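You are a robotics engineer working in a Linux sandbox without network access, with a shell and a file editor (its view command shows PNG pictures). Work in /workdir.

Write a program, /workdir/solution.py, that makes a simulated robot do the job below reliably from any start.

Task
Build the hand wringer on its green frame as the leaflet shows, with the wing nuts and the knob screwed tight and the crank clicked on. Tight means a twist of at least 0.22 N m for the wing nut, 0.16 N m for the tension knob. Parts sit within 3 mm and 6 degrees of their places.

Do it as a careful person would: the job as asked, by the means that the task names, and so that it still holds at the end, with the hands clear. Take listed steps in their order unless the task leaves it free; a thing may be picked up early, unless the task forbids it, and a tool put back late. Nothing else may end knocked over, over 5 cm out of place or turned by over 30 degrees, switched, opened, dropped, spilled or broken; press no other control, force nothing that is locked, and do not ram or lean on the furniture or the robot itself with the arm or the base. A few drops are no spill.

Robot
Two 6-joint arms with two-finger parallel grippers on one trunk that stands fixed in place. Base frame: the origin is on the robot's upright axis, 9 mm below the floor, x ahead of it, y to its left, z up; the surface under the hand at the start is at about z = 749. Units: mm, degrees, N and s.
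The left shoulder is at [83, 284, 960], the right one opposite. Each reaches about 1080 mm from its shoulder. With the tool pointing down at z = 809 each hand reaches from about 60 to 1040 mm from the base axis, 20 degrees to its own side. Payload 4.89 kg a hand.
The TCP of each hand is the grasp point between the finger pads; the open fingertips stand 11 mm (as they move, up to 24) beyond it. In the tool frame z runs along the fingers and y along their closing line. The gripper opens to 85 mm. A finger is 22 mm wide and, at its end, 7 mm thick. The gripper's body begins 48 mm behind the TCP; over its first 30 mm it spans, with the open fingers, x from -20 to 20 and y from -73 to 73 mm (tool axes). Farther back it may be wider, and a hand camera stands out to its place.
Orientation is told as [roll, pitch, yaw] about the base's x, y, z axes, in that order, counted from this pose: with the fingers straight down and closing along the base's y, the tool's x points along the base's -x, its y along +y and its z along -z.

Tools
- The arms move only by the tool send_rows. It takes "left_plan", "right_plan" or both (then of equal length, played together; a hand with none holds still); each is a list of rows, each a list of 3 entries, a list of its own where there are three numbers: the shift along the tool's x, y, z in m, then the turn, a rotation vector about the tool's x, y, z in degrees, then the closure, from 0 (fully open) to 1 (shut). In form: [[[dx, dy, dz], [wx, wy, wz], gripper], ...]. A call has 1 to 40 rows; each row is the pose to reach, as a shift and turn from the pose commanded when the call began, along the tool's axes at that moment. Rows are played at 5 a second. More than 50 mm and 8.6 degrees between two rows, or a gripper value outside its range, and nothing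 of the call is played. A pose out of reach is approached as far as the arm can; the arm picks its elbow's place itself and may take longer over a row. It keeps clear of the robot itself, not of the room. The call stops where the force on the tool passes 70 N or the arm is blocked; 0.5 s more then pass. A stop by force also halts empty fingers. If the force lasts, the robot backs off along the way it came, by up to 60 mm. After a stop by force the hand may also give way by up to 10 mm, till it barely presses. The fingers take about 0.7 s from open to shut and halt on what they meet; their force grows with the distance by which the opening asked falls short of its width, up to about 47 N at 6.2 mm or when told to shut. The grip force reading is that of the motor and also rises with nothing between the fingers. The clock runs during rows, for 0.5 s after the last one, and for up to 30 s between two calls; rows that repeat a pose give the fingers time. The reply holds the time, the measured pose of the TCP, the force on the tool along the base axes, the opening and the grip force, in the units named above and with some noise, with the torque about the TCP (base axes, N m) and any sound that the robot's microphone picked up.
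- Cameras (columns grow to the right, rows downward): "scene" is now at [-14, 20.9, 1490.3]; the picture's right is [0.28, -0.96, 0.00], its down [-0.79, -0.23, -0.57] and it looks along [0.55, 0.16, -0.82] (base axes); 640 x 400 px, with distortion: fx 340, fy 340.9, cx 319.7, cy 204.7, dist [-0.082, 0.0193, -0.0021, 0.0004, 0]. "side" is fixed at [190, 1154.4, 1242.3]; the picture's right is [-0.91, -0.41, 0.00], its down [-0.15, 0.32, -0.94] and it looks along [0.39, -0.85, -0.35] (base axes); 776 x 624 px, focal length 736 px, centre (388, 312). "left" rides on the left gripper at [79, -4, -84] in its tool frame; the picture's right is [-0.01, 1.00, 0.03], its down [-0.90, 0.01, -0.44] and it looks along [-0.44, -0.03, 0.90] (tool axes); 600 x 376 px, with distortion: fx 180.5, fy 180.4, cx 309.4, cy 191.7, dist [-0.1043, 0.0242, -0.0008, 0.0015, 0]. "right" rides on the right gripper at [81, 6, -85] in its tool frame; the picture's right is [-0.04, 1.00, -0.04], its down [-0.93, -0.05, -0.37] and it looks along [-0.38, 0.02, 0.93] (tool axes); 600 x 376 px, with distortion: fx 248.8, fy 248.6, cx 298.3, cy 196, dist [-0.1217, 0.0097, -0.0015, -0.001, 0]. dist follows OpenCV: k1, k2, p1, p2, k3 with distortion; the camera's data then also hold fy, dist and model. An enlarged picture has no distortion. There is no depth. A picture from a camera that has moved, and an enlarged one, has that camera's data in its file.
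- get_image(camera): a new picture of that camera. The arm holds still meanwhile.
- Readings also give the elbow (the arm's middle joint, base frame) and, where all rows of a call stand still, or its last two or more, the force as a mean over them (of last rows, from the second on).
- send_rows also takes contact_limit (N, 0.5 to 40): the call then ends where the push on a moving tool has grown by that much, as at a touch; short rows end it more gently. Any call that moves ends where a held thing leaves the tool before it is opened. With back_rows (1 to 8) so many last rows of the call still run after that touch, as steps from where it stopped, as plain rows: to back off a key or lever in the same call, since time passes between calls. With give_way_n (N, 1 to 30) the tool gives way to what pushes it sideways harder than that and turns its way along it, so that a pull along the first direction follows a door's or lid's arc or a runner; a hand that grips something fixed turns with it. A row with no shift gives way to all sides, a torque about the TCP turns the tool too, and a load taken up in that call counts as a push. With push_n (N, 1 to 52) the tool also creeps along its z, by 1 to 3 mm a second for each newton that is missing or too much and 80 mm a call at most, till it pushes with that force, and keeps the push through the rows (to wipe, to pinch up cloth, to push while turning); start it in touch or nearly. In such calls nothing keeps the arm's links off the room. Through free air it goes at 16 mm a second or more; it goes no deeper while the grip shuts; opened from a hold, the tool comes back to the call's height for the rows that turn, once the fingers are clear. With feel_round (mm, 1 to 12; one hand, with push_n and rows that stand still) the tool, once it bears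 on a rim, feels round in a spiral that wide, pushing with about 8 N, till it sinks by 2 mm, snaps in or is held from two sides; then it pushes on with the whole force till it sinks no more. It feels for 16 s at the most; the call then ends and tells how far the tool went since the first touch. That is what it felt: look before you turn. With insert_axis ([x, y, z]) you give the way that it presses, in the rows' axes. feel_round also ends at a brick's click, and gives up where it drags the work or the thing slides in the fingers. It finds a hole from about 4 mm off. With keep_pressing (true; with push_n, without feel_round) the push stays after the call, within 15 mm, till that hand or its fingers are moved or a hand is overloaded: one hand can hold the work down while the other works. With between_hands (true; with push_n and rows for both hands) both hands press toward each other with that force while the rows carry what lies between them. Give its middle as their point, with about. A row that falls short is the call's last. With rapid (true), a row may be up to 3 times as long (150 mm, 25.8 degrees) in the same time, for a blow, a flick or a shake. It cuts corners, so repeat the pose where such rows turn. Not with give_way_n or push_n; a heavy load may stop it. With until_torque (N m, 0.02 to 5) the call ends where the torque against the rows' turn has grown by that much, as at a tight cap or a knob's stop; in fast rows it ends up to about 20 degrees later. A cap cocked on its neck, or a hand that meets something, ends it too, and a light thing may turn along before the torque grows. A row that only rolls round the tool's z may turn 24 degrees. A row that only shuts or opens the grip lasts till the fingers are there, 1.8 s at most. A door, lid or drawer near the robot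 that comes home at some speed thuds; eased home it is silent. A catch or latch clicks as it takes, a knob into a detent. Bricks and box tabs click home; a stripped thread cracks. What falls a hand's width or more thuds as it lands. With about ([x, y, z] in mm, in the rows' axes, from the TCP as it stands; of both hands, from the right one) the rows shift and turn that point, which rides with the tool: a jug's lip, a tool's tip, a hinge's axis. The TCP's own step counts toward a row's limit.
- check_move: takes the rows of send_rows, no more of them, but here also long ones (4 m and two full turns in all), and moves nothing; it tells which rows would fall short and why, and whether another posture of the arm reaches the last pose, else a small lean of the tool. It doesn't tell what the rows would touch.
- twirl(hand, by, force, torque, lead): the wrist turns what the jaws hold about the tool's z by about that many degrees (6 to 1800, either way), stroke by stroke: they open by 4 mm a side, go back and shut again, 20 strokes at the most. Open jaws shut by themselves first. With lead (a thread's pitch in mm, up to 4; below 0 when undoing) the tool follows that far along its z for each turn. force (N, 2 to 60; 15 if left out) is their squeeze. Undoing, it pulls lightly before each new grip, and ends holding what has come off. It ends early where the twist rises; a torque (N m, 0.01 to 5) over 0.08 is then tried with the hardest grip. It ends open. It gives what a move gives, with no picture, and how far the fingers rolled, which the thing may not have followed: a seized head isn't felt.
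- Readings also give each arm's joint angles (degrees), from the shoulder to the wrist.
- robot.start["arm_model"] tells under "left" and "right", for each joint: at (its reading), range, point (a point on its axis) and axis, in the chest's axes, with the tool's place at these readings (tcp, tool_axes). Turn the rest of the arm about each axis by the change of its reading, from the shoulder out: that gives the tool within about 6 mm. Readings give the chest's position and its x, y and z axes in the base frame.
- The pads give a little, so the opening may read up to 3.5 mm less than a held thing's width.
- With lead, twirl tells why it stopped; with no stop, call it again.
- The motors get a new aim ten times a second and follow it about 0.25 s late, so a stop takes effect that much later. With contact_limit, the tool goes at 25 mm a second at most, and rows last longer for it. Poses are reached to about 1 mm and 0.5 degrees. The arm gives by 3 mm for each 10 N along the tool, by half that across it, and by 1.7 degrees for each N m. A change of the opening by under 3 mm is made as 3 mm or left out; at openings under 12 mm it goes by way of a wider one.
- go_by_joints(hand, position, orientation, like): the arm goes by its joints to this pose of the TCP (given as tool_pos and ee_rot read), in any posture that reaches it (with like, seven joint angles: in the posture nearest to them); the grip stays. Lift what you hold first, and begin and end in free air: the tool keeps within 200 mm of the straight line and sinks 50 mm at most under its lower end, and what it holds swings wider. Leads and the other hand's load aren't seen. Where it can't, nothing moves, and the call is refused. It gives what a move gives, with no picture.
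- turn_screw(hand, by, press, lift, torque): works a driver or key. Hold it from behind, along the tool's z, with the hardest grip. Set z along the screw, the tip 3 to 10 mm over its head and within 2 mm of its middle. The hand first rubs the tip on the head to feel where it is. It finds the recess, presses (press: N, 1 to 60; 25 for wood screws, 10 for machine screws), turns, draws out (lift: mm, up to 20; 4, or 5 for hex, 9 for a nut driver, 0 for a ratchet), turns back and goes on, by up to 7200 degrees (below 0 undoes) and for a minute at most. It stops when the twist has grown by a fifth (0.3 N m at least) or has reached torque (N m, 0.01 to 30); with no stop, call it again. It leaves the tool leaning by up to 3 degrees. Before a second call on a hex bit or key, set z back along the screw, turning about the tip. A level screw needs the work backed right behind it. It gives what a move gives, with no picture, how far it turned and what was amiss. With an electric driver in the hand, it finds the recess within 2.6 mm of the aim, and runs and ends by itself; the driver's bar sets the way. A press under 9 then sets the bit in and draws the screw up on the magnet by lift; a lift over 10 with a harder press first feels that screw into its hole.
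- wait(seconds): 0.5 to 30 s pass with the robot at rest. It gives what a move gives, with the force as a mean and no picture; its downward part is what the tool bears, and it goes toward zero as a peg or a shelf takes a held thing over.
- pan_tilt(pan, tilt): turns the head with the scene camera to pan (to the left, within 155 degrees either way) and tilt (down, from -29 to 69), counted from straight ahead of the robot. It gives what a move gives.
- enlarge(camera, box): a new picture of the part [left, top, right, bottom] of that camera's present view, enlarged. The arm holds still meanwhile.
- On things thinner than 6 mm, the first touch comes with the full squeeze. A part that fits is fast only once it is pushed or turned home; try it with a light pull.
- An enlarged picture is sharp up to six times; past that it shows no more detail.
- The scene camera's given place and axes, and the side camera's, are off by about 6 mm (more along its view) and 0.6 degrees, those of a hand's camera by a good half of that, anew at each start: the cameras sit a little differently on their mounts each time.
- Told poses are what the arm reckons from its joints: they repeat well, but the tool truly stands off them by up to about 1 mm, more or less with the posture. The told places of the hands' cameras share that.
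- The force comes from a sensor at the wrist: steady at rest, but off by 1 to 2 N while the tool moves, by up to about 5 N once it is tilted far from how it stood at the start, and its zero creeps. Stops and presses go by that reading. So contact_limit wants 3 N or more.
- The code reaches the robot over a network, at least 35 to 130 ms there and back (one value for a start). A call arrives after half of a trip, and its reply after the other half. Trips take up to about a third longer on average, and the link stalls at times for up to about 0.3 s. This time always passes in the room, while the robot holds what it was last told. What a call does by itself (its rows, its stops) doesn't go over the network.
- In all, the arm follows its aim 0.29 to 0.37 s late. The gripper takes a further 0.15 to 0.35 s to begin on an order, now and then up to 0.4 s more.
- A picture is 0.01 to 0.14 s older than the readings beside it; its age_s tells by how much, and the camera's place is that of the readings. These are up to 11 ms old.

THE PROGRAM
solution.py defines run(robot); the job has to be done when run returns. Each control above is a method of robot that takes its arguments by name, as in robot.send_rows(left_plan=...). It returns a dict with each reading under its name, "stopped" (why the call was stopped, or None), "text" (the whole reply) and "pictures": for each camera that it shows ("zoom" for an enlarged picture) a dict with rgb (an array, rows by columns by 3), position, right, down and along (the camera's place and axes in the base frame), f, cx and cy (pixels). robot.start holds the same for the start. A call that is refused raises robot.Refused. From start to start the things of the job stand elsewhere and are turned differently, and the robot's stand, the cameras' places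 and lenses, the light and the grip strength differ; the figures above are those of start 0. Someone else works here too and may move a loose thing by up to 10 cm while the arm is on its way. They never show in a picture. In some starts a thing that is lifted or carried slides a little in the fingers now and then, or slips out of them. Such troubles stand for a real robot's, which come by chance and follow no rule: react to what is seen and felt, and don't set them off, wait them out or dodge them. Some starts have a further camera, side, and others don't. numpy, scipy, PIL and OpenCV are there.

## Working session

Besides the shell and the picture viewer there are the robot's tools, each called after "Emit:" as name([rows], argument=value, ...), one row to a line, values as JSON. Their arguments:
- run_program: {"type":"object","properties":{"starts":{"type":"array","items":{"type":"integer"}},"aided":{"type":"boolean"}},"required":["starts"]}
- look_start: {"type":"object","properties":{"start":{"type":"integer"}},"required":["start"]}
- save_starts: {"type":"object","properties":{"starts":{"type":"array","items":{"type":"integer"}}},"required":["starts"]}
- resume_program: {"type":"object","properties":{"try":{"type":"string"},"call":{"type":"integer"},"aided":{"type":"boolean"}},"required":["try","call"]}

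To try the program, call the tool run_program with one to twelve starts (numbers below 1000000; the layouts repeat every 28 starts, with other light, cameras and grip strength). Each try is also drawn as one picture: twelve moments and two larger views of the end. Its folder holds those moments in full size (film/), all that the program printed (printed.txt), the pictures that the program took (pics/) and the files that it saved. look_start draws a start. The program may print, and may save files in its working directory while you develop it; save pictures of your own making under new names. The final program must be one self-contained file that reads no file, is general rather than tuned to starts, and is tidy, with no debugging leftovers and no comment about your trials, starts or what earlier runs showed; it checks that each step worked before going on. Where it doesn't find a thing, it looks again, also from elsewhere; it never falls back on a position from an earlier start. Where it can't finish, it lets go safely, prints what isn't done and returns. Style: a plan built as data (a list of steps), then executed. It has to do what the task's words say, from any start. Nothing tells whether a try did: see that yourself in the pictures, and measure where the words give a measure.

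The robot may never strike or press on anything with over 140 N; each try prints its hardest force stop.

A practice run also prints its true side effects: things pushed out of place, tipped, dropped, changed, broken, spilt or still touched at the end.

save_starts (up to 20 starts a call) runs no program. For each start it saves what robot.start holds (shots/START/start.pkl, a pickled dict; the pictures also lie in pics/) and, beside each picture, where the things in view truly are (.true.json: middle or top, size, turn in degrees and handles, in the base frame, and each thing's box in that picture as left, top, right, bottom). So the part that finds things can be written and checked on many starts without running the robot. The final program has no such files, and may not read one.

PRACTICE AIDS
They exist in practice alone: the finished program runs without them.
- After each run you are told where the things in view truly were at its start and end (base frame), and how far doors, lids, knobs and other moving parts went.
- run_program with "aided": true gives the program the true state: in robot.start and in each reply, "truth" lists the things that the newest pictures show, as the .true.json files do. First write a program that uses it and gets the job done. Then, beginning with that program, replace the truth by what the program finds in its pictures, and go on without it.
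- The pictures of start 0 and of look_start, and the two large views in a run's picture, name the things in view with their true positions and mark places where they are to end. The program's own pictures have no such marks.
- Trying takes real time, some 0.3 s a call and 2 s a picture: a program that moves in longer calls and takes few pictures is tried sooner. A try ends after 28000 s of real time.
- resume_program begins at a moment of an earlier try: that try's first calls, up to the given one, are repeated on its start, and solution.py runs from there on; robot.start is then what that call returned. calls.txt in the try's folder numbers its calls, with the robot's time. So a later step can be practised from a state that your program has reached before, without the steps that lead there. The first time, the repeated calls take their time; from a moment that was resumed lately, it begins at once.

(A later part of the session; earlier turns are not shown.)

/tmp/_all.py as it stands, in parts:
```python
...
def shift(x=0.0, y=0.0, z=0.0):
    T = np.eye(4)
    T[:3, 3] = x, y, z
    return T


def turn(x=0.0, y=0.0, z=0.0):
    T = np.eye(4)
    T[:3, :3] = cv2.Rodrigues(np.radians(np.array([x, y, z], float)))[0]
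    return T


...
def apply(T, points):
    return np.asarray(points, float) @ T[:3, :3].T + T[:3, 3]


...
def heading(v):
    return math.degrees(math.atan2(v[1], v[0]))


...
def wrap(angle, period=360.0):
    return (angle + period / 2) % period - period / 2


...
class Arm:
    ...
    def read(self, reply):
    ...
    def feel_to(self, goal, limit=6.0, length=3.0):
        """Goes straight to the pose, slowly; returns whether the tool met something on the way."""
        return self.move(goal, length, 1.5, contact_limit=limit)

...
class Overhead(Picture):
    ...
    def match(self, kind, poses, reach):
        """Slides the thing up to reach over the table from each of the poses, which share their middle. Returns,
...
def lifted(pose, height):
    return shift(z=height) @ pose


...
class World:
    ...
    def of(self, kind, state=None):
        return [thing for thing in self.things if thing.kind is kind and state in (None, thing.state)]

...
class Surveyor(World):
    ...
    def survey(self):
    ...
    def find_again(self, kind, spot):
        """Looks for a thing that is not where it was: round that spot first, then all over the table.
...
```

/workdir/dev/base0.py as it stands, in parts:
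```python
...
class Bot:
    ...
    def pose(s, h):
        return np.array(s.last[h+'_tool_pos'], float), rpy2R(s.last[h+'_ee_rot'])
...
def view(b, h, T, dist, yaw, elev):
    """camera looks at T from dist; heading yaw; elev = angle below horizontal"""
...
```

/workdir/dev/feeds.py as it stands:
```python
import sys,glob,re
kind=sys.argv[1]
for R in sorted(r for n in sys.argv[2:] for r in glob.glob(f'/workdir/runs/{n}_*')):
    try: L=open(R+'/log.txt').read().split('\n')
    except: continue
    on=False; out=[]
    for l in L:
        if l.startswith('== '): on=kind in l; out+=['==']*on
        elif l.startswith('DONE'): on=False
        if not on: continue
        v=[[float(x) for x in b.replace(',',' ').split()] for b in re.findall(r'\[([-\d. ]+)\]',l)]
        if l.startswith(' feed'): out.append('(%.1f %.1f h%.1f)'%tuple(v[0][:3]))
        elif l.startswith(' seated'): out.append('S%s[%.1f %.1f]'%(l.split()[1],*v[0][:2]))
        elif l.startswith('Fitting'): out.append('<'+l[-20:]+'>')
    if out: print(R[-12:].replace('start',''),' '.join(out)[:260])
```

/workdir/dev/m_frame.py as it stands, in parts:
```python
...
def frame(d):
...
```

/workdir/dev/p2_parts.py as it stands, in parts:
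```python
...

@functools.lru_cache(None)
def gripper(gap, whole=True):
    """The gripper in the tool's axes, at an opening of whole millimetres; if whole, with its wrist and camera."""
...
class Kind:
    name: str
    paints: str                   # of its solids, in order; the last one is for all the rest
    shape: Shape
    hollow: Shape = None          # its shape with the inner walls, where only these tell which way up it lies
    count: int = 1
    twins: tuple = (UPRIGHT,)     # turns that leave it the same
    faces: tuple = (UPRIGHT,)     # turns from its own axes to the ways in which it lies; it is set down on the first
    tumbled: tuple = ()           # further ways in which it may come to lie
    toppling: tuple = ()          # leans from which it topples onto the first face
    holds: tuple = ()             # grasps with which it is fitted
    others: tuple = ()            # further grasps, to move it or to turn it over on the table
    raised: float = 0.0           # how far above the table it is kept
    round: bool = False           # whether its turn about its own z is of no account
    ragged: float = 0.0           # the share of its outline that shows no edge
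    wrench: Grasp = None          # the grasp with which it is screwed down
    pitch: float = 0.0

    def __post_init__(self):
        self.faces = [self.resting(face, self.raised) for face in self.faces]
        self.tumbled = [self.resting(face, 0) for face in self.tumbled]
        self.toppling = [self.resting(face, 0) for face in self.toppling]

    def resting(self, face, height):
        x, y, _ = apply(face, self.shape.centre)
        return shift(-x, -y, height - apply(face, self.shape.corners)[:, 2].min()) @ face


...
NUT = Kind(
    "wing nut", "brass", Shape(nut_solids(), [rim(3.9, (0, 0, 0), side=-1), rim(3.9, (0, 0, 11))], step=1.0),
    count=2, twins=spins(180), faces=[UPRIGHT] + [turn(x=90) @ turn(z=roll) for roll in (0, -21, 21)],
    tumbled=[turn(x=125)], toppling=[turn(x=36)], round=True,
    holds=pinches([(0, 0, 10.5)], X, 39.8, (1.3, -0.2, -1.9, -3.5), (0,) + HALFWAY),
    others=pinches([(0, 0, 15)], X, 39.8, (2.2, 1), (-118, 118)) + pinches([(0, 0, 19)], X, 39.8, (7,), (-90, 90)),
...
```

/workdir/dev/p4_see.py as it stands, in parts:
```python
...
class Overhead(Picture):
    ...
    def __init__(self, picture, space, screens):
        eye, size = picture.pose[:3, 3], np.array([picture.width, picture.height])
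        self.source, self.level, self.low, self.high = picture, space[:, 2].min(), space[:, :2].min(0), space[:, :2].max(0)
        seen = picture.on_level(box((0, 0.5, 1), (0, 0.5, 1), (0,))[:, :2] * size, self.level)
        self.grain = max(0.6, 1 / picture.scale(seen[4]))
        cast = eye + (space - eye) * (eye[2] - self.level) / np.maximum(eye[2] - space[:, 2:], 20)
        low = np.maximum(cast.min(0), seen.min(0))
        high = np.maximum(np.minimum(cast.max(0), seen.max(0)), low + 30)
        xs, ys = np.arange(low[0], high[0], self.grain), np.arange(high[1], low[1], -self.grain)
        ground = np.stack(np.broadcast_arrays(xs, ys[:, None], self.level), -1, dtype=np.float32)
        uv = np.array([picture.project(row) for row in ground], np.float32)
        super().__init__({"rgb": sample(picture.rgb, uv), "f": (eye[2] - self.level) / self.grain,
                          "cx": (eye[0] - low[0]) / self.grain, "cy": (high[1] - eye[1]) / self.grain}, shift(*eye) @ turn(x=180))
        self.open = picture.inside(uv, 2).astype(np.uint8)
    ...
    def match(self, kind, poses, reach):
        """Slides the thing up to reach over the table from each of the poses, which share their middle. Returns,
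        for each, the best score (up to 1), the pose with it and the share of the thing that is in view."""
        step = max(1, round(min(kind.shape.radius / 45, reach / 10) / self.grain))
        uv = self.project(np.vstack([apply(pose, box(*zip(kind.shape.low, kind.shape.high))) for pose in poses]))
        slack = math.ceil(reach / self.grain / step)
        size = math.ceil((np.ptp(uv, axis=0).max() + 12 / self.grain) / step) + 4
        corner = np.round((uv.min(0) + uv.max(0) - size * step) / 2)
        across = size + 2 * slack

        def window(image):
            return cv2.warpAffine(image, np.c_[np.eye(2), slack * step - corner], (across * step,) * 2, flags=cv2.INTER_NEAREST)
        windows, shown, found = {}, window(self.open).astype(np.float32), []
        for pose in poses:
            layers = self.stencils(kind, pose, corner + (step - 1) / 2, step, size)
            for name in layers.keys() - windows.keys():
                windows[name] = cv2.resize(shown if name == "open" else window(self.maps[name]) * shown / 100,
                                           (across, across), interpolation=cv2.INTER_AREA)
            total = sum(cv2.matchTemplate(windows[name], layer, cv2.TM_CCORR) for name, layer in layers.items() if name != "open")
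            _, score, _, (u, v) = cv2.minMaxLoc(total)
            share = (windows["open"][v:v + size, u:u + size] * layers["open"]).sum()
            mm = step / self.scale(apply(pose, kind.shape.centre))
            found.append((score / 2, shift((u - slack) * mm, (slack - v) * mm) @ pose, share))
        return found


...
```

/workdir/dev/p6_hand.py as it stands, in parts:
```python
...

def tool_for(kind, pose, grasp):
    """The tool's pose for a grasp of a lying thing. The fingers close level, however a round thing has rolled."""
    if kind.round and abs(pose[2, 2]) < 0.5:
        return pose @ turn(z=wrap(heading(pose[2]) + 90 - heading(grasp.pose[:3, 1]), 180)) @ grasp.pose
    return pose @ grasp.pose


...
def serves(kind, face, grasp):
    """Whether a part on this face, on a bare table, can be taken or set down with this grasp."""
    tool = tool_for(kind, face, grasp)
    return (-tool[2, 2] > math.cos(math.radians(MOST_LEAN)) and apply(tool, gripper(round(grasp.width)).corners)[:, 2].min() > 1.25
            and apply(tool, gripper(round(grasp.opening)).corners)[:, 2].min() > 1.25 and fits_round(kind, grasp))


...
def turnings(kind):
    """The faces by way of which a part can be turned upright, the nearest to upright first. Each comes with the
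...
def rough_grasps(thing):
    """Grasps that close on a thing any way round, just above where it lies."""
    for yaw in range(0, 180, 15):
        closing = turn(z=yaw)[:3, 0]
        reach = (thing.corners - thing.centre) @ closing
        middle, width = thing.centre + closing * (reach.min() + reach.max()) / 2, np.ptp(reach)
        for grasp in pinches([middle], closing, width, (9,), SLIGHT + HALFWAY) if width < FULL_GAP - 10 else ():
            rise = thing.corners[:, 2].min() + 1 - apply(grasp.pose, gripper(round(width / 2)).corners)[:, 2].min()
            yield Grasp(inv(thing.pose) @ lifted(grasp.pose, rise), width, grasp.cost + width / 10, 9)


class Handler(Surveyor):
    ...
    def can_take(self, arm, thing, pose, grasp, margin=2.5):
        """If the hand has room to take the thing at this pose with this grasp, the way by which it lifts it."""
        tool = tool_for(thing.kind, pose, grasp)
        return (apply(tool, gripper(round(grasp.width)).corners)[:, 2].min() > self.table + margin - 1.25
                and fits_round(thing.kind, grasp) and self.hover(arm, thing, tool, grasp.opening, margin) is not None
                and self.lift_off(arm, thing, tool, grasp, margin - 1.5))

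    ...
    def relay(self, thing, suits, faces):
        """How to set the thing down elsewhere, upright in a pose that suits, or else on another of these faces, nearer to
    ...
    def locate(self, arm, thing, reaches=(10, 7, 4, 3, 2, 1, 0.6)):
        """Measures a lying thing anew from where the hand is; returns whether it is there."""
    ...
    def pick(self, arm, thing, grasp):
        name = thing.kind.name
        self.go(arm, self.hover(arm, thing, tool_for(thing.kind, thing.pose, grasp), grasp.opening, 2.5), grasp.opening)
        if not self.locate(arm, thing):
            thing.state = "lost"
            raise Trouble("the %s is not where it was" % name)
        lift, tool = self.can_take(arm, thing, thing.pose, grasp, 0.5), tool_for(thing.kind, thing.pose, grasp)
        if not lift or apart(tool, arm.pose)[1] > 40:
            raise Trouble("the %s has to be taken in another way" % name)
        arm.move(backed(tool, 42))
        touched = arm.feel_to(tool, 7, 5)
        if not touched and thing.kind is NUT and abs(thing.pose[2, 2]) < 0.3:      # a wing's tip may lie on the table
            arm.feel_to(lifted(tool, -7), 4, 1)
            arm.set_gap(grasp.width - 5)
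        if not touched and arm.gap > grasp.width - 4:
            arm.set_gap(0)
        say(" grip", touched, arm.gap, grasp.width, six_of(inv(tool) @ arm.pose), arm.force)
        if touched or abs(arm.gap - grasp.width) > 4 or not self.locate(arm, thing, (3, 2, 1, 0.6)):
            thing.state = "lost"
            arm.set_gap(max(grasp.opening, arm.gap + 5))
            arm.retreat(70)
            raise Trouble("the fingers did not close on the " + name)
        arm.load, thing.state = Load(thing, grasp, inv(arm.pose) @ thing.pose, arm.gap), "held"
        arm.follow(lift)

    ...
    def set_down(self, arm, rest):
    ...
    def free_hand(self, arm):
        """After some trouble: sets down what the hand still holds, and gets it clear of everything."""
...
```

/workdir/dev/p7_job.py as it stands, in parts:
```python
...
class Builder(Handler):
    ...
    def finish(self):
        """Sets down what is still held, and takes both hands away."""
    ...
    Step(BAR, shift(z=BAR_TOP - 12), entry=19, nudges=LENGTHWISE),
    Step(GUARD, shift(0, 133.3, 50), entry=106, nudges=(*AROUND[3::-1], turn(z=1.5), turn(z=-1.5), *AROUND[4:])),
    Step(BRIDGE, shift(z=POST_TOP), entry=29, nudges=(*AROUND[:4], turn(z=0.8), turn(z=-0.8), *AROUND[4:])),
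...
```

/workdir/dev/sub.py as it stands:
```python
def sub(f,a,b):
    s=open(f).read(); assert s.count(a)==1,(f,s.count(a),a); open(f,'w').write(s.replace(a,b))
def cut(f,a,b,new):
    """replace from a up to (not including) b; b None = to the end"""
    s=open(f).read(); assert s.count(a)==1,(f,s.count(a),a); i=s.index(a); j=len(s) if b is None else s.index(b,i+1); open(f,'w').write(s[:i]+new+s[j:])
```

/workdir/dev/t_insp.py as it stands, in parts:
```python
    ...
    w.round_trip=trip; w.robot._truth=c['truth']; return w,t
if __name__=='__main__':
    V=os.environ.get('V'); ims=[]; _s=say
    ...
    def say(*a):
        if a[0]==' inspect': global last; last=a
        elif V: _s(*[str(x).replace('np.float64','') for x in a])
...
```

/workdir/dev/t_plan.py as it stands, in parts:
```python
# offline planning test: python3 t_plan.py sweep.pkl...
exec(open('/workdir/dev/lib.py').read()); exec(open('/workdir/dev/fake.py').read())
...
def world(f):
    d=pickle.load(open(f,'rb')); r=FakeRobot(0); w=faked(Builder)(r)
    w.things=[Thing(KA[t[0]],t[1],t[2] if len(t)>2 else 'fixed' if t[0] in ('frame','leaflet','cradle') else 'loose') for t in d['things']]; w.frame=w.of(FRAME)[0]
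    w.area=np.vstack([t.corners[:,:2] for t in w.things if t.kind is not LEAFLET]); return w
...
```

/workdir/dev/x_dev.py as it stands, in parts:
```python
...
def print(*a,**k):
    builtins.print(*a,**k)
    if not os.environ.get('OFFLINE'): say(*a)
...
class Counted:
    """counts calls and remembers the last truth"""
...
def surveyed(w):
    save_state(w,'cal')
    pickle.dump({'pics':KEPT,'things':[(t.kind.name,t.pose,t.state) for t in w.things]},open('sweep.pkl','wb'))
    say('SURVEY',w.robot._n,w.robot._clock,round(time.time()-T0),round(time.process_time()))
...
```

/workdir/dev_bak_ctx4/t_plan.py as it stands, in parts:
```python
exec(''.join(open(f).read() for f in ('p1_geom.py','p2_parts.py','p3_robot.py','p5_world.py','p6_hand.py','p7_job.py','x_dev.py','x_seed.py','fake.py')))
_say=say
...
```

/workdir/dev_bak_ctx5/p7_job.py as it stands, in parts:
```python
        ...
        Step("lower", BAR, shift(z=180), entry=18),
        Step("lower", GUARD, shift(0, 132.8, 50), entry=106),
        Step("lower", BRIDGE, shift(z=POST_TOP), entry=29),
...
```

View /tmp/a.jpg

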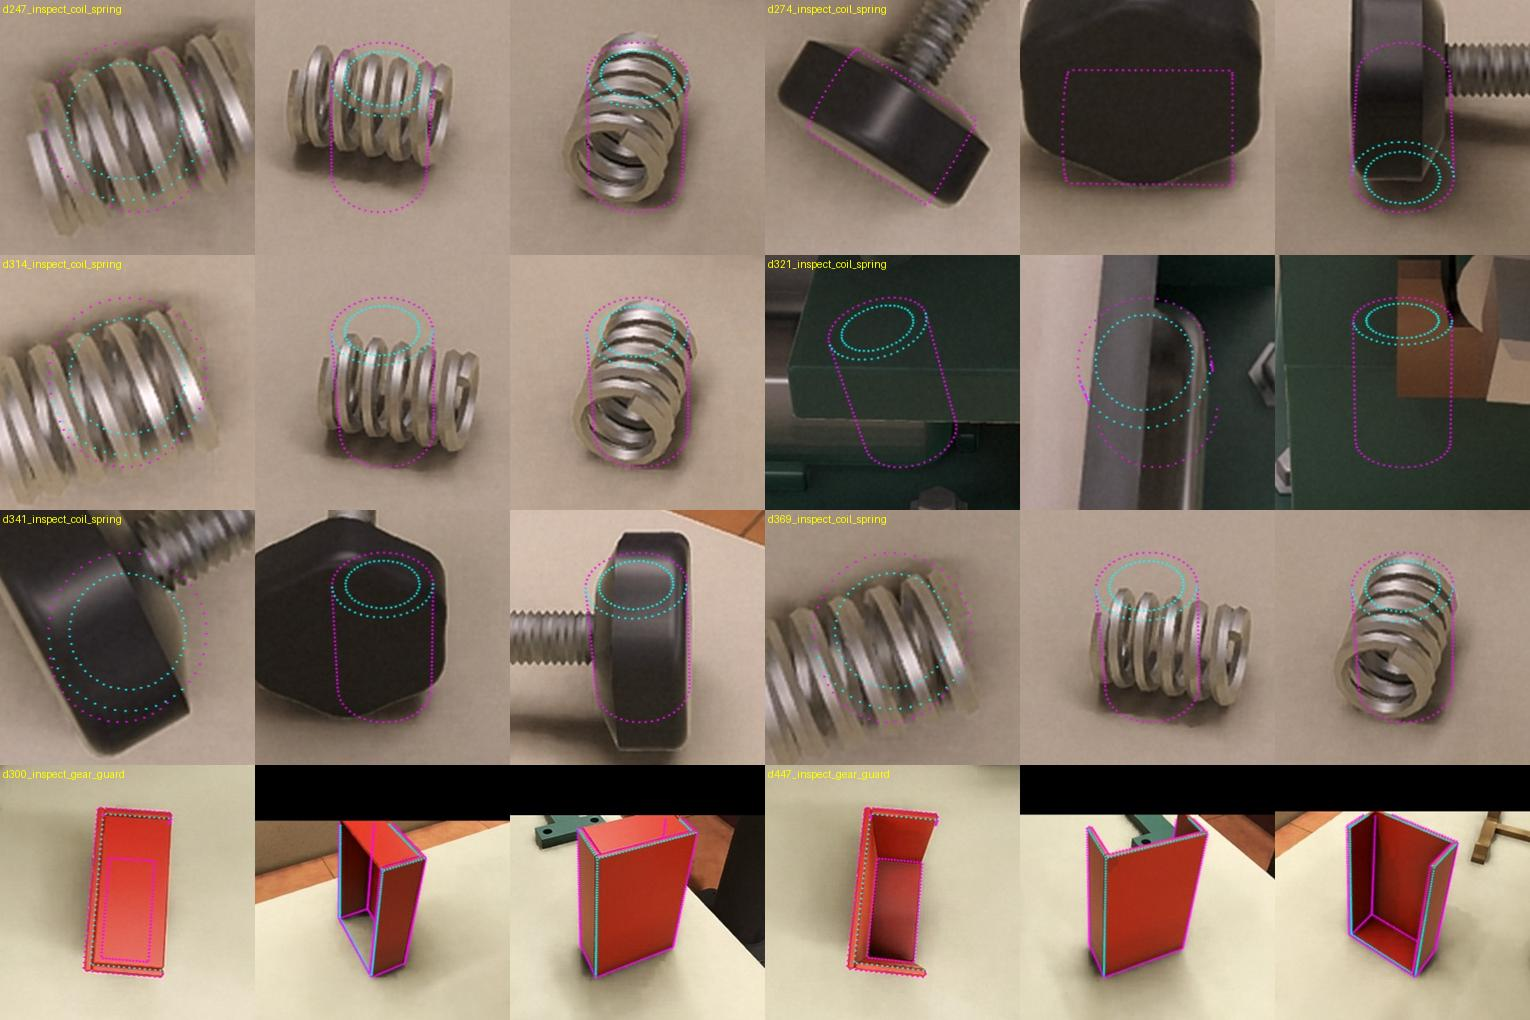

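```bash
cd /workdir/dev
PYTHONPATH=. python3 - <<'E'
from sub import *
sub('p4_see.py','cast = eye + (space - eye) * (eye[2] - self.level) / np.maximum(eye[2] - space[:, 2:], 20)','cast = eye + (space - eye) / np.maximum((eye[2] - space[:, 2:]) / (eye[2] - self.level), 0.3)')
sub('p4_see.py','''        slack = math.ceil(reach / self.grain / step)
''','''        uv, slack = np.clip(uv, -300, np.array([self.width, self.height]) + 300), math.ceil(reach / self.grain / step)
''')
cut('p6_hand.py','def tool_for(','@functools.lru_cache(None)\ndef fits_round','''def lowest(tool, gap):
    return apply(tool, gripper(round(gap)).corners)[:, 2].min()


def tool_for(kind, pose, grasp):
    """The tool's pose for a grasp of a lying thing. However a round thing has rolled, the fingers close as nearly
    level as it allows, and go no deeper than level ones."""
    if not kind.round or abs(pose[2, 2]) > 0.5:
        return pose @ grasp.pose
    roll = wrap(heading(pose[2]) + 90 - heading(grasp.pose[:3, 1]), 180)
    level, tool = (pose @ turn(z=angle) @ grasp.pose for angle in (roll, np.clip(roll, -kind.play, kind.play)))
    return lifted(tool, lowest(level, grasp.width) - lowest(tool, grasp.width))


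''')
sub('p6_hand.py','''and apply(tool, gripper(round(grasp.width)).corners)[:, 2].min() > 1.25
            and apply(tool, gripper(round(grasp.opening)).corners)[:, 2].min() > 1.25 and''','''and lowest(tool, grasp.width) > 1.25
            and lowest(tool, grasp.opening) > 1.25 and''')
sub('p6_hand.py','apply(grasp.pose, gripper(round(width / 2)).corners)[:, 2].min()','lowest(grasp.pose, width / 2)')
sub('p6_hand.py','(apply(tool, gripper(round(grasp.width)).corners)[:, 2].min() > self.table','(lowest(tool, grasp.width) > self.table')
sub('p2_parts.py','''    ragged: float''','''    play: float = 90.0            # how far a round thing may be turned against the fingers that take it
    ragged: float''')
sub('p2_parts.py','toppling=[turn(x=36)], round=True,','toppling=[turn(x=36)], round=True, play=7,')
sub('p6_hand.py','''            arm.feel_to(lifted(tool, -7), 4, 1)
''','''            arm.feel_to(lifted(tool, -7), 4, 1)
            arm.move(lifted(arm.aim, -4 * abs(tool[2, 1])))
''')
sub('p7_job.py','shift(0, 133.3, 50)','shift(0, 132.8, 50)')
E
cat > x_exp.py <<'E'


def run(robot):
    robot=Counted(robot); w=Builder(robot); w.survey(); surveyed(w)
    up,top,sidef=turnings(NUT)[:3]; n=int(abs(w.frame.pose[1,3]))
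    for k in range(17):
        try:
            for t in [t for t in w.things if t.state=='lost']: w.things.remove(t); w.find_again(t.kind,t.centre)
            nuts=sorted(w.of(NUT),key=lambda t:-abs(t.pose[2,0])-abs(t.pose[2,2]))
            for t in nuts:
                rolled=abs(t.pose[2,0])>.2
                if rolled: n+=1; NUT.play=(3,6,9,12)[n%4]
                move=w.relay(t,lambda r:True,[sidef] if not rolled or n%3==0 else [up,top] if n%3==1 else [top,up])
                if move: break
            way,t.pose,rest=move; tool=tool_for(NUT,t.pose,way.grasp)
            say('EXP',k,'rolled' if rolled else 'plain',NUT.play,way.arm.name,'tilt',round(math.degrees(math.asin(tool[2,1]))),'roll',round(math.degrees(math.asin(t.pose[2,0]))),'lean',round(math.degrees(math.acos(-tool[2,2]))),'to',rest[2,:3])
            w.pick(way.arm,t,way.grasp)
            w.set_down(way.arm,rest)
            if rest[2,2]>.5: t.pose=shift(*rest[:2,3],w.table)@turn(z=heading(rest[:3,0]))
            if not w.locate(way.arm,t): t.state='lost'
            say('EXP ok',t.state)
        except Trouble as e:
            say('EXP trouble',e)
            for a in w.arms:
                try: w.free_hand(a)
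                except Trouble as e: say('EXP free',e); w.free_hand(a)
    w.finish()
E
./build.sh $(cat PARTS) x_dev.py x_exp.py; cat > /tmp/d12.py <<'E'
import sys; sys.argv=['x']
exec(open('t_plan.py').read().replace("__name__=='__main__'","False"))
w=world('../runs/035_start222/state_cal.pkl'); up,top,sidef=turnings(NUT)[:3]
t=w.of(NUT)[0]; t.pose=shift(450,-120,w.table)@turn(z=40)@NUT.faces[2]
for f in (up,top,sidef):
    m=w.relay(t,lambda r:True,[f])
    if m: T=tool_for(NUT,m[1],m[0].grasp); print(m[0].arm.name,m[0].grasp.cost,T[2,1],T[2,2],lowest(T,40)-w.table,m[2][2,:3])
E
python3 /tmp/d12.py
```

```text
right 4.466666666666667 -0.24192189559966773 -0.5839385449731223 1.3247803176018351 [0. 0. 1.]
right 3.533333333333333 -0.2419218955996677 -0.7749126222511387 1.3132411482943098 [0.   0.59 0.81]
right 3.533333333333333 -0.2419218955996677 -0.7749126222511387 1.3132411482943098 [0. 1. 0.]
```

Emit:
run_program(starts=[222,223,211,215,204,214], aided=true)

```text
start 222: the program ran to its end; ended at 691 s after 362 calls; force stops 0; side effects: none; picture: runs/036_start222/film.png
truly, at the start (base frame, mm): drip pan middle [429.0, 240.0, 744.0], turned -81.0 degrees; pale bearing block middle [351.0, -305.0, 745.0], turned -113.0 degrees; dark bearing block middle [435.0, 4.0, 750.0], turned -128.0 degrees; coil spring middle [420.0, 361.0, 747.0], turned -14.0 degrees; feed board middle [667.0, 17.0, 739.0], turned -74.0 degrees; pale bearing block middle [553.0, 54.0, 745.0], turned -132.0 degrees; dark bearing block middle [646.0, 427.0, 750.0], turned -130.0 degrees; coil spring middle [367.0, 44.0, 747.0], turned 144.0 degrees; feed board middle [603.0, -217.0, 739.0], turned 29.0 degrees; grey roller middle [542.0, 608.0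, 764.0], turned 63.0 degrees; white roller middle [569.0, 684.0, 764.0], turned 63.0 degrees; pressure bar middle [499.0, 497.0, 739.0], turned 5.0 degrees; top bridge middle [345.0, 202.0, 743.0], turned -86.0 degrees; gear guard middle [497.0, 370.0, 787.0], turned 163.0 degrees; wing nut middle [485.0, 89.0, 742.0], turned 155.0 degrees; wing nut middle [375.0, -25.0, 742.0], turned 150.0 degrees
truly, at the end (base frame, mm): drip pan middle [429.0, 240.0, 744.0], turned -81.0 degrees; pale bearing block middle [351.0, -305.0, 745.0], turned -113.0 degrees; dark bearing block middle [435.0, 4.0, 750.0], turned -128.0 degrees; coil spring middle [420.0, 361.0, 747.0], turned -14.0 degrees; feed board middle [667.0, 17.0, 739.0], turned -74.0 degrees; pale bearing block middle [553.0, 54.0, 745.0], turned -132.0 degrees; dark bearing block middle [646.0, 427.0, 750.0], turned -130.0 degrees; coil spring middle [367.0, 44.0, 747.0], turned 144.0 degrees; feed board middle [603.0, -217.0, 739.0], turned 29.0 degrees; grey roller middle [542.0, 608.0, 764.0], turned 63.0 degrees; white roller middle [569.0, 684.0, 764.0], turned 63.0 degrees; pressure bar middle [499.0, 497.0, 739.0], turned 5.0 degrees; top bridge middle [345.0, 202.0, 743.0], turned -86.0 degrees; gear guard middle [497.0, 370.0, 787.0], turned 163.0 degrees; wing nut middle [475.0, 75.0, 741.0], turned 84.0 degrees; wing nut middle [521.0, -142.0, 744.0], turned 9.0 degrees

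start 223: the program ran to its end; ended at 730 s after 366 calls; force stops 0; side effects: none; picture: runs/036_start223/film.png
truly, at the start (base frame, mm): drip pan middle [479.0, 209.0, 748.0], turned -100.0 degrees; pale bearing block middle [666.0, 316.0, 748.0], turned -169.0 degrees; dark bearing block middle [531.0, 79.0, 754.0], turned 180.0 degrees; coil spring middle [365.0, 33.0, 751.0], turned 87.0 degrees; feed board middle [621.0, -133.0, 743.0], turned -18.0 degrees; pale bearing block middle [424.0, -14.0, 748.0], turned 6.0 degrees; dark bearing block middle [684.0, 47.0, 754.0], turned -170.0 degrees; coil spring middle [505.0, 379.0, 751.0], turned -102.0 degrees; feed board middle [552.0, -268.0, 743.0], turned -30.0 degrees; grey roller middle [617.0, 561.0, 768.0], turned 114.0 degrees; white roller middle [576.0, 630.0, 768.0], turned 114.0 degrees; pressure bar middle [575.0, 463.0, 743.0], turned 12.0 degrees; top bridge middle [377.0, 295.0, 747.0], turned -98.0 degrees; gear guard middle [562.0, 381.0, 791.0], turned 178.0 degrees; wing nut middle [364.0, -106.0, 746.0], turned 38.0 degrees; wing nut middle [537.0, 201.0, 746.0], turned 97.0 degrees
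truly, at the end (base frame, mm): drip pan middle [479.0, 209.0, 748.0], turned -100.0 degrees; pale bearing block middle [666.0, 316.0, 748.0], turned -169.0 degrees; dark bearing block middle [531.0, 79.0, 754.0], turned 180.0 degrees; coil spring middle [365.0, 33.0, 751.0], turned 87.0 degrees; feed board middle [621.0, -133.0, 743.0], turned -18.0 degrees; pale bearing block middle [424.0, -14.0, 748.0], turned 6.0 degrees; dark bearing block middle [684.0, 47.0, 754.0], turned -170.0 degrees; coil spring middle [505.0, 379.0, 751.0], turned -102.0 degrees; feed board middle [552.0, -268.0, 743.0], turned -30.0 degrees; grey roller middle [617.0, 561.0, 768.0], turned 114.0 degrees; white roller middle [576.0, 630.0, 768.0], turned 114.0 degrees; pressure bar middle [575.0, 463.0, 743.0], turned 12.0 degrees; top bridge middle [377.0, 295.0, 747.0], turned -98.0 degrees; gear guard middle [562.0, 381.0, 791.0], turned 178.0 degrees; wing nut middle [364.0, -106.0, 746.0], turned 38.0 degrees; wing nut middle [444.0, 61.0, 748.0], turned -6.0 degrees

start 211: the program crashed; ended at 421 s after 209 calls; force stops 0; side effects: none; picture: runs/036_start211/film.png
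truly, at the start (base frame, mm): drip pan middle [525.0, 44.0, 751.0], turned -85.0 degrees; pale bearing block middle [493.0, 224.0, 751.0], turned -43.0 degrees; dark bearing block middle [415.0, -29.0, 757.0], turned 135.0 degrees; coil spring middle [552.0, 173.0, 754.0], turned 3.0 degrees; feed board middle [692.0, -105.0, 746.0], turned -91.0 degrees; pale bearing block middle [475.0, -192.0, 751.0], turned -52.0 degrees; dark bearing block middle [523.0, -272.0, 757.0], turned -23.0 degrees; coil spring middle [465.0, -346.0, 754.0], turned -3.0 degrees; feed board middle [750.0, 344.0, 746.0], turned 175.0 degrees; grey roller middle [604.0, 513.0, 771.0], turned 62.0 degrees; white roller middle [633.0, 588.0, 771.0], turned 62.0 degrees; pressure bar middle [605.0, -369.0, 746.0], turned -163.0 degrees; top bridge middle [410.0, 138.0, 750.0], turned -89.0 degrees; gear guard middle [468.0, 308.0, 794.0], turned -139.0 degrees; wing nut middle [424.0, -131.0, 749.0], turned -2.0 degrees; wing nut middle [554.0, 277.0, 749.0], turned -106.0 degrees
truly, at the end (base frame, mm): drip pan middle [525.0, 44.0, 751.0], turned -85.0 degrees; pale bearing block middle [493.0, 224.0, 751.0], turned -43.0 degrees; dark bearing block middle [415.0, -29.0, 757.0], turned 135.0 degrees; coil spring middle [552.0, 173.0, 754.0], turned 3.0 degrees; feed board middle [692.0, -105.0, 746.0], turned -91.0 degrees; pale bearing block middle [475.0, -192.0, 751.0], turned -52.0 degrees; dark bearing block middle [523.0, -272.0, 757.0], turned -23.0 degrees; coil spring middle [465.0, -346.0, 754.0], turned -3.0 degrees; feed board middle [750.0, 344.0, 746.0], turned 175.0 degrees; grey roller middle [604.0, 513.0, 771.0], turned 62.0 degrees; white roller middle [633.0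, 588.0, 771.0], turned 62.0 degrees; pressure bar middle [605.0, -369.0, 746.0], turned -163.0 degrees; top bridge middle [410.0, 138.0, 750.0], turned -89.0 degrees; gear guard middle [468.0, 308.0, 794.0], turned -139.0 degrees; wing nut middle [614.0, -164.0, 748.0], turned 166.0 degrees; wing nut middle [554.0, 277.0, 749.0], turned -106.0 degrees
Traceback (most recent call last):
  File "solution.py", line 2364, in run
    way,t.pose,rest=move; tool=tool_for(NUT,t.pose,way.grasp)
    ^^^^^^^^^^^^^^^
TypeError: cannot unpack non-iterable NoneType object

start 215: the program ran to its end; ended at 604 s after 350 calls; force stops 0; side effects: none; picture: runs/036_start215/film.png
truly, at the start (base frame, mm): drip pan middle [495.0, 187.0, 757.0], turned -104.0 degrees; pale bearing block middle [542.0, 420.0, 758.0], turned -153.0 degrees; dark bearing block middle [465.0, -196.0, 763.0], turned -71.0 degrees; coil spring middle [727.0, 78.0, 760.0], turned 123.0 degrees; feed board middle [577.0, -88.0, 752.0], turned -13.0 degrees; pale bearing block middle [766.0, 376.0, 758.0], turned -94.0 degrees; dark bearing block middle [550.0, -146.0, 763.0], turned 84.0 degrees; coil spring middle [391.0, 2.0, 760.0], turned -150.0 degrees; feed board middle [595.0, -255.0, 752.0], turned -153.0 degrees; grey roller middle [685.0, 615.0, 777.0], turned 66.0 degrees; white roller middle [708.0, 693.0, 777.0], turned 66.0 degrees; pressure bar middle [590.0, 479.0, 752.0], turned -21.0 degrees; top bridge middle [413.0, 266.0, 756.0], turned -104.0 degrees; gear guard middle [429.0, 631.0, 800.0], turned -7.0 degrees; wing nut middle [430.0, 65.0, 755.0], turned -95.0 degrees; wing nut middle [713.0, 0.0, 755.0], turned -26.0 degrees
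truly, at the end (base frame, mm): drip pan middle [495.0, 187.0, 757.0], turned -104.0 degrees; pale bearing block middle [542.0, 420.0, 758.0], turned -153.0 degrees; dark bearing block middle [465.0, -196.0, 763.0], turned -71.0 degrees; coil spring middle [727.0, 78.0, 760.0], turned 123.0 degrees; feed board middle [577.0, -88.0, 752.0], turned -13.0 degrees; pale bearing block middle [766.0, 376.0, 758.0], turned -94.0 degrees; dark bearing block middle [550.0, -146.0, 763.0], turned 84.0 degrees; coil spring middle [391.0, 2.0, 760.0], turned -150.0 degrees; feed board middle [595.0, -255.0, 752.0], turned -153.0 degrees; grey roller middle [685.0, 615.0, 777.0], turned 66.0 degrees; white roller middle [708.0, 693.0, 777.0], turned 66.0 degrees; pressure bar middle [590.0, 479.0, 752.0], turned -21.0 degrees; top bridge middle [413.0, 266.0, 756.0], turned -104.0 degrees; gear guard middle [429.0, 631.0, 800.0], turned -7.0 degrees; wing nut middle [430.0, 65.0, 755.0], turned -95.0 degrees; wing nut middle [676.0, -2.0, 755.0], turned 180.0 degrees

start 204: the program ran to its end; ended at 630 s after 348 calls; force stops 0; side effects: none; picture: runs/036_start204/film.png
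truly, at the start (base frame, mm): drip pan middle [543.0, 204.0, 759.0], turned -88.0 degrees; pale bearing block middle [422.0, -402.0, 760.0], turned -94.0 degrees; dark bearing block middle [460.0, -355.0, 765.0], turned 37.0 degrees; coil spring middle [509.0, 7.0, 762.0], turned -98.0 degrees; feed board middle [578.0, -276.0, 754.0], turned 20.0 degrees; pale bearing block middle [428.0, 392.0, 760.0], turned 79.0 degrees; dark bearing block middle [473.0, -4.0, 765.0], turned -165.0 degrees; coil spring middle [735.0, 11.0, 762.0], turned -13.0 degrees; feed board middle [633.0, 333.0, 754.0], turned 167.0 degrees; grey roller middle [636.0, 424.0, 779.0], turned 83.0 degrees; white roller middle [637.0, 505.0, 779.0], turned 83.0 degrees; pressure bar middle [647.0, -384.0, 754.0], turned 21.0 degrees; top bridge middle [433.0, 146.0, 758.0], turned -91.0 degrees; gear guard middle [739.0, 588.0, 802.0], turned 24.0 degrees; wing nut middle [413.0, -126.0, 757.0], turned -133.0 degrees; wing nut middle [447.0, 346.0, 757.0], turned 19.0 degrees
truly, at the end (base frame, mm): drip pan middle [543.0, 204.0, 759.0], turned -88.0 degrees; pale bearing block middle [422.0, -402.0, 760.0], turned -94.0 degrees; dark bearing block middle [460.0, -355.0, 765.0], turned 37.0 degrees; coil spring middle [509.0, 7.0, 762.0], turned -98.0 degrees; feed board middle [590.0, -347.0, 754.0], turned 19.0 degrees; pale bearing block middle [428.0, 392.0, 760.0], turned 79.0 degrees; dark bearing block middle [473.0, -4.0, 765.0], turned -165.0 degrees; coil spring middle [735.0, 11.0, 762.0], turned -13.0 degrees; feed board middle [633.0, 333.0, 754.0], turned 167.0 degrees; grey roller middle [636.0, 424.0, 779.0], turned 83.0 degrees; white roller middle [637.0, 505.0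, 779.0], turned 83.0 degrees; pressure bar middle [647.0, -384.0, 754.0], turned 21.0 degrees; top bridge middle [433.0, 146.0, 758.0], turned -91.0 degrees; gear guard middle [739.0, 588.0, 802.0], turned 24.0 degrees; wing nut middle [475.0, -179.0, 759.0], turned 7.0 degrees; wing nut middle [447.0, 346.0, 757.0], turned 19.0 degrees

start 214: the program ran to its end; ended at 651 s after 353 calls; force stops 0; side effects: none; picture: runs/036_start214/film.png
truly, at the start (base frame, mm): drip pan middle [435.0, 230.0, 749.0], turned -84.0 degrees; pale bearing block middle [457.0, -78.0, 749.0], turned -62.0 degrees; dark bearing block middle [340.0, 44.0, 755.0], turned 95.0 degrees; coil spring middle [351.0, 444.0, 752.0], turned -160.0 degrees; feed board middle [609.0, -119.0, 744.0], turned -3.0 degrees; pale bearing block middle [364.0, -45.0, 749.0], turned 21.0 degrees; dark bearing block middle [707.0, 6.0, 755.0], turned -138.0 degrees; coil spring middle [490.0, 92.0, 752.0], turned 122.0 degrees; feed board middle [617.0, -244.0, 744.0], turned 170.0 degrees; grey roller middle [643.0, 623.0, 768.0], turned 111.0 degrees; white roller middle [605.0, 694.0, 768.0], turned 111.0 degrees; pressure bar middle [732.0, 398.0, 744.0], turned 12.0 degrees; top bridge middle [344.0, 229.0, 748.0], turned -87.0 degrees; gear guard middle [474.0, 457.0, 792.0], turned 152.0 degrees; wing nut middle [445.0, -249.0, 747.0], turned -152.0 degrees; wing nut middle [417.0, 564.0, 747.0], turned 49.0 degrees
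truly, at the end (base frame, mm): drip pan middle [435.0, 230.0, 749.0], turned -84.0 degrees; pale bearing block middle [457.0, -78.0, 749.0], turned -62.0 degrees; dark bearing block middle [340.0, 44.0, 755.0], turned 95.0 degrees; coil spring middle [351.0, 444.0, 752.0], turned -160.0 degrees; feed board middle [609.0, -119.0, 744.0], turned -3.0 degrees; pale bearing block middle [364.0, -45.0, 749.0], turned 21.0 degrees; dark bearing block middle [707.0, 6.0, 755.0], turned -138.0 degrees; coil spring middle [490.0, 92.0, 752.0], turned 122.0 degrees; feed board middle [617.0, -244.0, 744.0], turned 170.0 degrees; grey roller middle [643.0, 623.0, 768.0], turned 111.0 degrees; white roller middle [605.0, 694.0, 768.0], turned 111.0 degrees; pressure bar middle [732.0, 398.0, 744.0], turned 12.0 degrees; top bridge middle [344.0, 229.0, 748.0], turned -87.0 degrees; gear guard middle [474.0, 457.0, 792.0], turned 152.0 degrees; wing nut middle [596.0, 53.0, 746.0], turned 179.0 degrees; wing nut middle [659.0, 492.0, 746.0], turned 29.0 degrees
```

```bash
cd /workdir/runs; cat > /tmp/e.py <<'E'
import sys,glob,re
rows=[]
for R in sorted(glob.glob(f'/workdir/runs/{sys.argv[1]}_*')):
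    cur=None
    for l in open(R+'/log.txt'):
        w=l.split()
        if re.match(r'EXP \d',l): cur=[w[2],int(w[3]),R[-3:],w[1],w[4][0],'t'+w[6],'r'+w[8],'l'+w[10],'->%.1f'%float(w[-1].strip(']') or w[-2])]; rows.append(cur)
        elif cur is None: continue
        elif l.startswith(' grip'): cur.append('g'+w[2]+'T'*(w[1]=='True')+' Fz'+l.replace(']','').split()[-1])
        elif l.startswith('EXP'): cur.append(' '.join(w[1:])[-28:])
for r in sorted(r for r in rows if r[0]=='rolled' or r[-1]!='ok loose'): print(*r)
print(len(rows))
E
python3 /tmp/e.py 036 | sed 's/rolled //; s/ok loose/OK/'
```

```text
3 204 11 r t16 r19 l40 ->0.8 g40.0 Fz4.3 OK
3 204 4 r t15 r18 l47 ->1.0 g40.0 Fz4.3 OK
3 211 1 r t-18 r-21 l41 ->1.0 g39.0 Fz3.6 OK
3 211 8 r t-15 r18 l40 ->0.8 g40.0 Fz3.2 nut slipped from the fingers
3 214 11 r t17 r-20 l40 ->0.0 g40.2 Fz4.8 OK
3 215 12 r t-16 r-19 l40 ->1.0 g40.1 Fz1.8 OK
3 215 6 r t-18 r21 l41 ->0.0 g40.1 Fz1.7 OK
3 222 13 r t16 r19 l40 ->0.8 g40.1 Fz1.7 OK
3 222 2 l t-17 r-20 l32 ->0.0 g35.5 Fz7.7 id not close on the wing nut
3 222 6 r t-15 r-18 l40 ->1.0 g40.1 Fz2.4 OK
3 223 15 r t17 r-20 l40 ->0.0 g40.0 Fz3.7 OK
3 223 2 l t17 r-20 l40 ->1.0 g39.6 Fz4.3 OK
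3 223 8 l t-16 r19 l16 ->0.8 g40.0 Fz3. OK
6 204 13 r t14 r20 l39 ->0.0 g40.0 Fz3.5 OK
6 204 6 r t13 r-19 l13 ->0.8 g40.0 Fz3.4 OK
6 211 3 r t-14 r20 l40 ->0.8 g40.0 Fz2.7 OK
6 214 12 r t13 r19 l39 ->1.0 g40.2 Fz4.8 OK
6 214 15 r t-13 r19 l39 ->0.8 g40.2 Fz4. OK
6 214 8 r t-13 r19 l39 ->0.0 g40.2 Fz4.3 OK
6 215 1 r t-13 r19 l39 ->0.0 g40.1 Fz1.4 OK
6 215 14 r t-15 r21 l40 ->0.8 g40.1 Fz1.6 OK
6 215 7 r t-13 r-19 l39 ->1.0 g40.1 Fz1.6 OK
6 222 15 r t-12 r18 l12 ->0.0 g40.1 Fz5.9 OK
6 222 8 r t12 r18 l39 ->0.8 g40.1 Fz2. OK
6 223 10 r t14 r-20 l39 ->0.0 g40.0 Fz3.8 OK
6 223 16 r t13 r19 l39 ->1.0 g40.0 Fz4.7 OK
6 223 4 l t14 r20 l47 ->0.8 g40.0 Fz4.4 OK
9 204 1 r t11 r20 l38 ->0.8 g40.0 Fz3.5 OK
9 204 14 r t11 r20 l46 ->1.0 g40.0 Fz4.3 OK
9 204 8 r t-9 r18 l9 ->0.0 g40.0 Fz6.5 OK
9 211 5 r t10 r-19 l10 ->0.0 g40.0 Fz3.9 OK
9 214 1 l t-11 r20 l11 ->0.8 g40.2 Fz6.9 OK
9 214 5 r t-9 r18 l38 ->0.0 g40.2 Fz3.5 OK
9 215 16 r t-12 r21 l39 ->0.0 g40.1 Fz1.9 OK
9 215 2 r t-10 r-19 l38 ->1.0 g40.1 Fz1.6 OK
9 215 9 r t-12 r21 l39 ->0.8 g40.1 Fz1.7 OK
9 222 10 r t-9 r18 l9 ->0.0 g40.1 Fz5.2 OK
9 222 16 r t-9 r-18 l38 ->1.0 g40.1 Fz2. OK
9 222 3 r t-5 r-14 l38 ->0.8 g40.1 Fz2.5 OK
9 223 11 r t10 r19 l38 ->1.0 g40.0 Fz4.1 OK
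9 223 6 l t11 r20 l11 ->0.0 g40.0 Fz5.5 OK
12 204 16 r t-7 r19 l7 ->0.8 g40.0 Fz5.8 OK
12 204 3 r t-8 r20 l8 ->0.0 g39.6 Fz5.9 OK
12 204 9 r t8 r20 l46 ->1.0 g39.6 Fz3.2 OK
12 211 6 r t8 r20 l38 ->1.0 g40.0 Fz1.9 OK
12 214 14 r t-6 r18 l37 ->0.0 g40.2 Fz3.6 OK
12 214 3 l t7 r19 l7 ->0.0 g40.2 Fz5.9 OK
12 214 6 l t-8 r20 l8 ->0.8 g40.2 Fz6.2 OK
12 214 9 r t-7 r19 l38 ->0.8 g40.2 Fz4. OK
12 215 11 r t-9 r21 l38 ->0.0 g40.1 Fz4.2 OK
12 215 4 r t-9 r21 l38 ->0.8 g40.1 Fz1.5 OK
12 222 11 r t-8 r-20 l38 ->1.0 g40.1 Fz1.8 OK
12 222 5 l t-8 r-20 l29 ->0.0 g27.6 Fz13.6 id not close on the wing nut
12 223 1 l t-7 r-19 l38 ->0.0 g39.6 Fz4.7 OK
12 223 13 r t9 r-21 l38 ->0.8 g40.0 Fz5.6 OK
12 223 7 r t-7 r-19 l46 ->1.0 g34.8 Fz4.3 id not close on the wing nut
94
```

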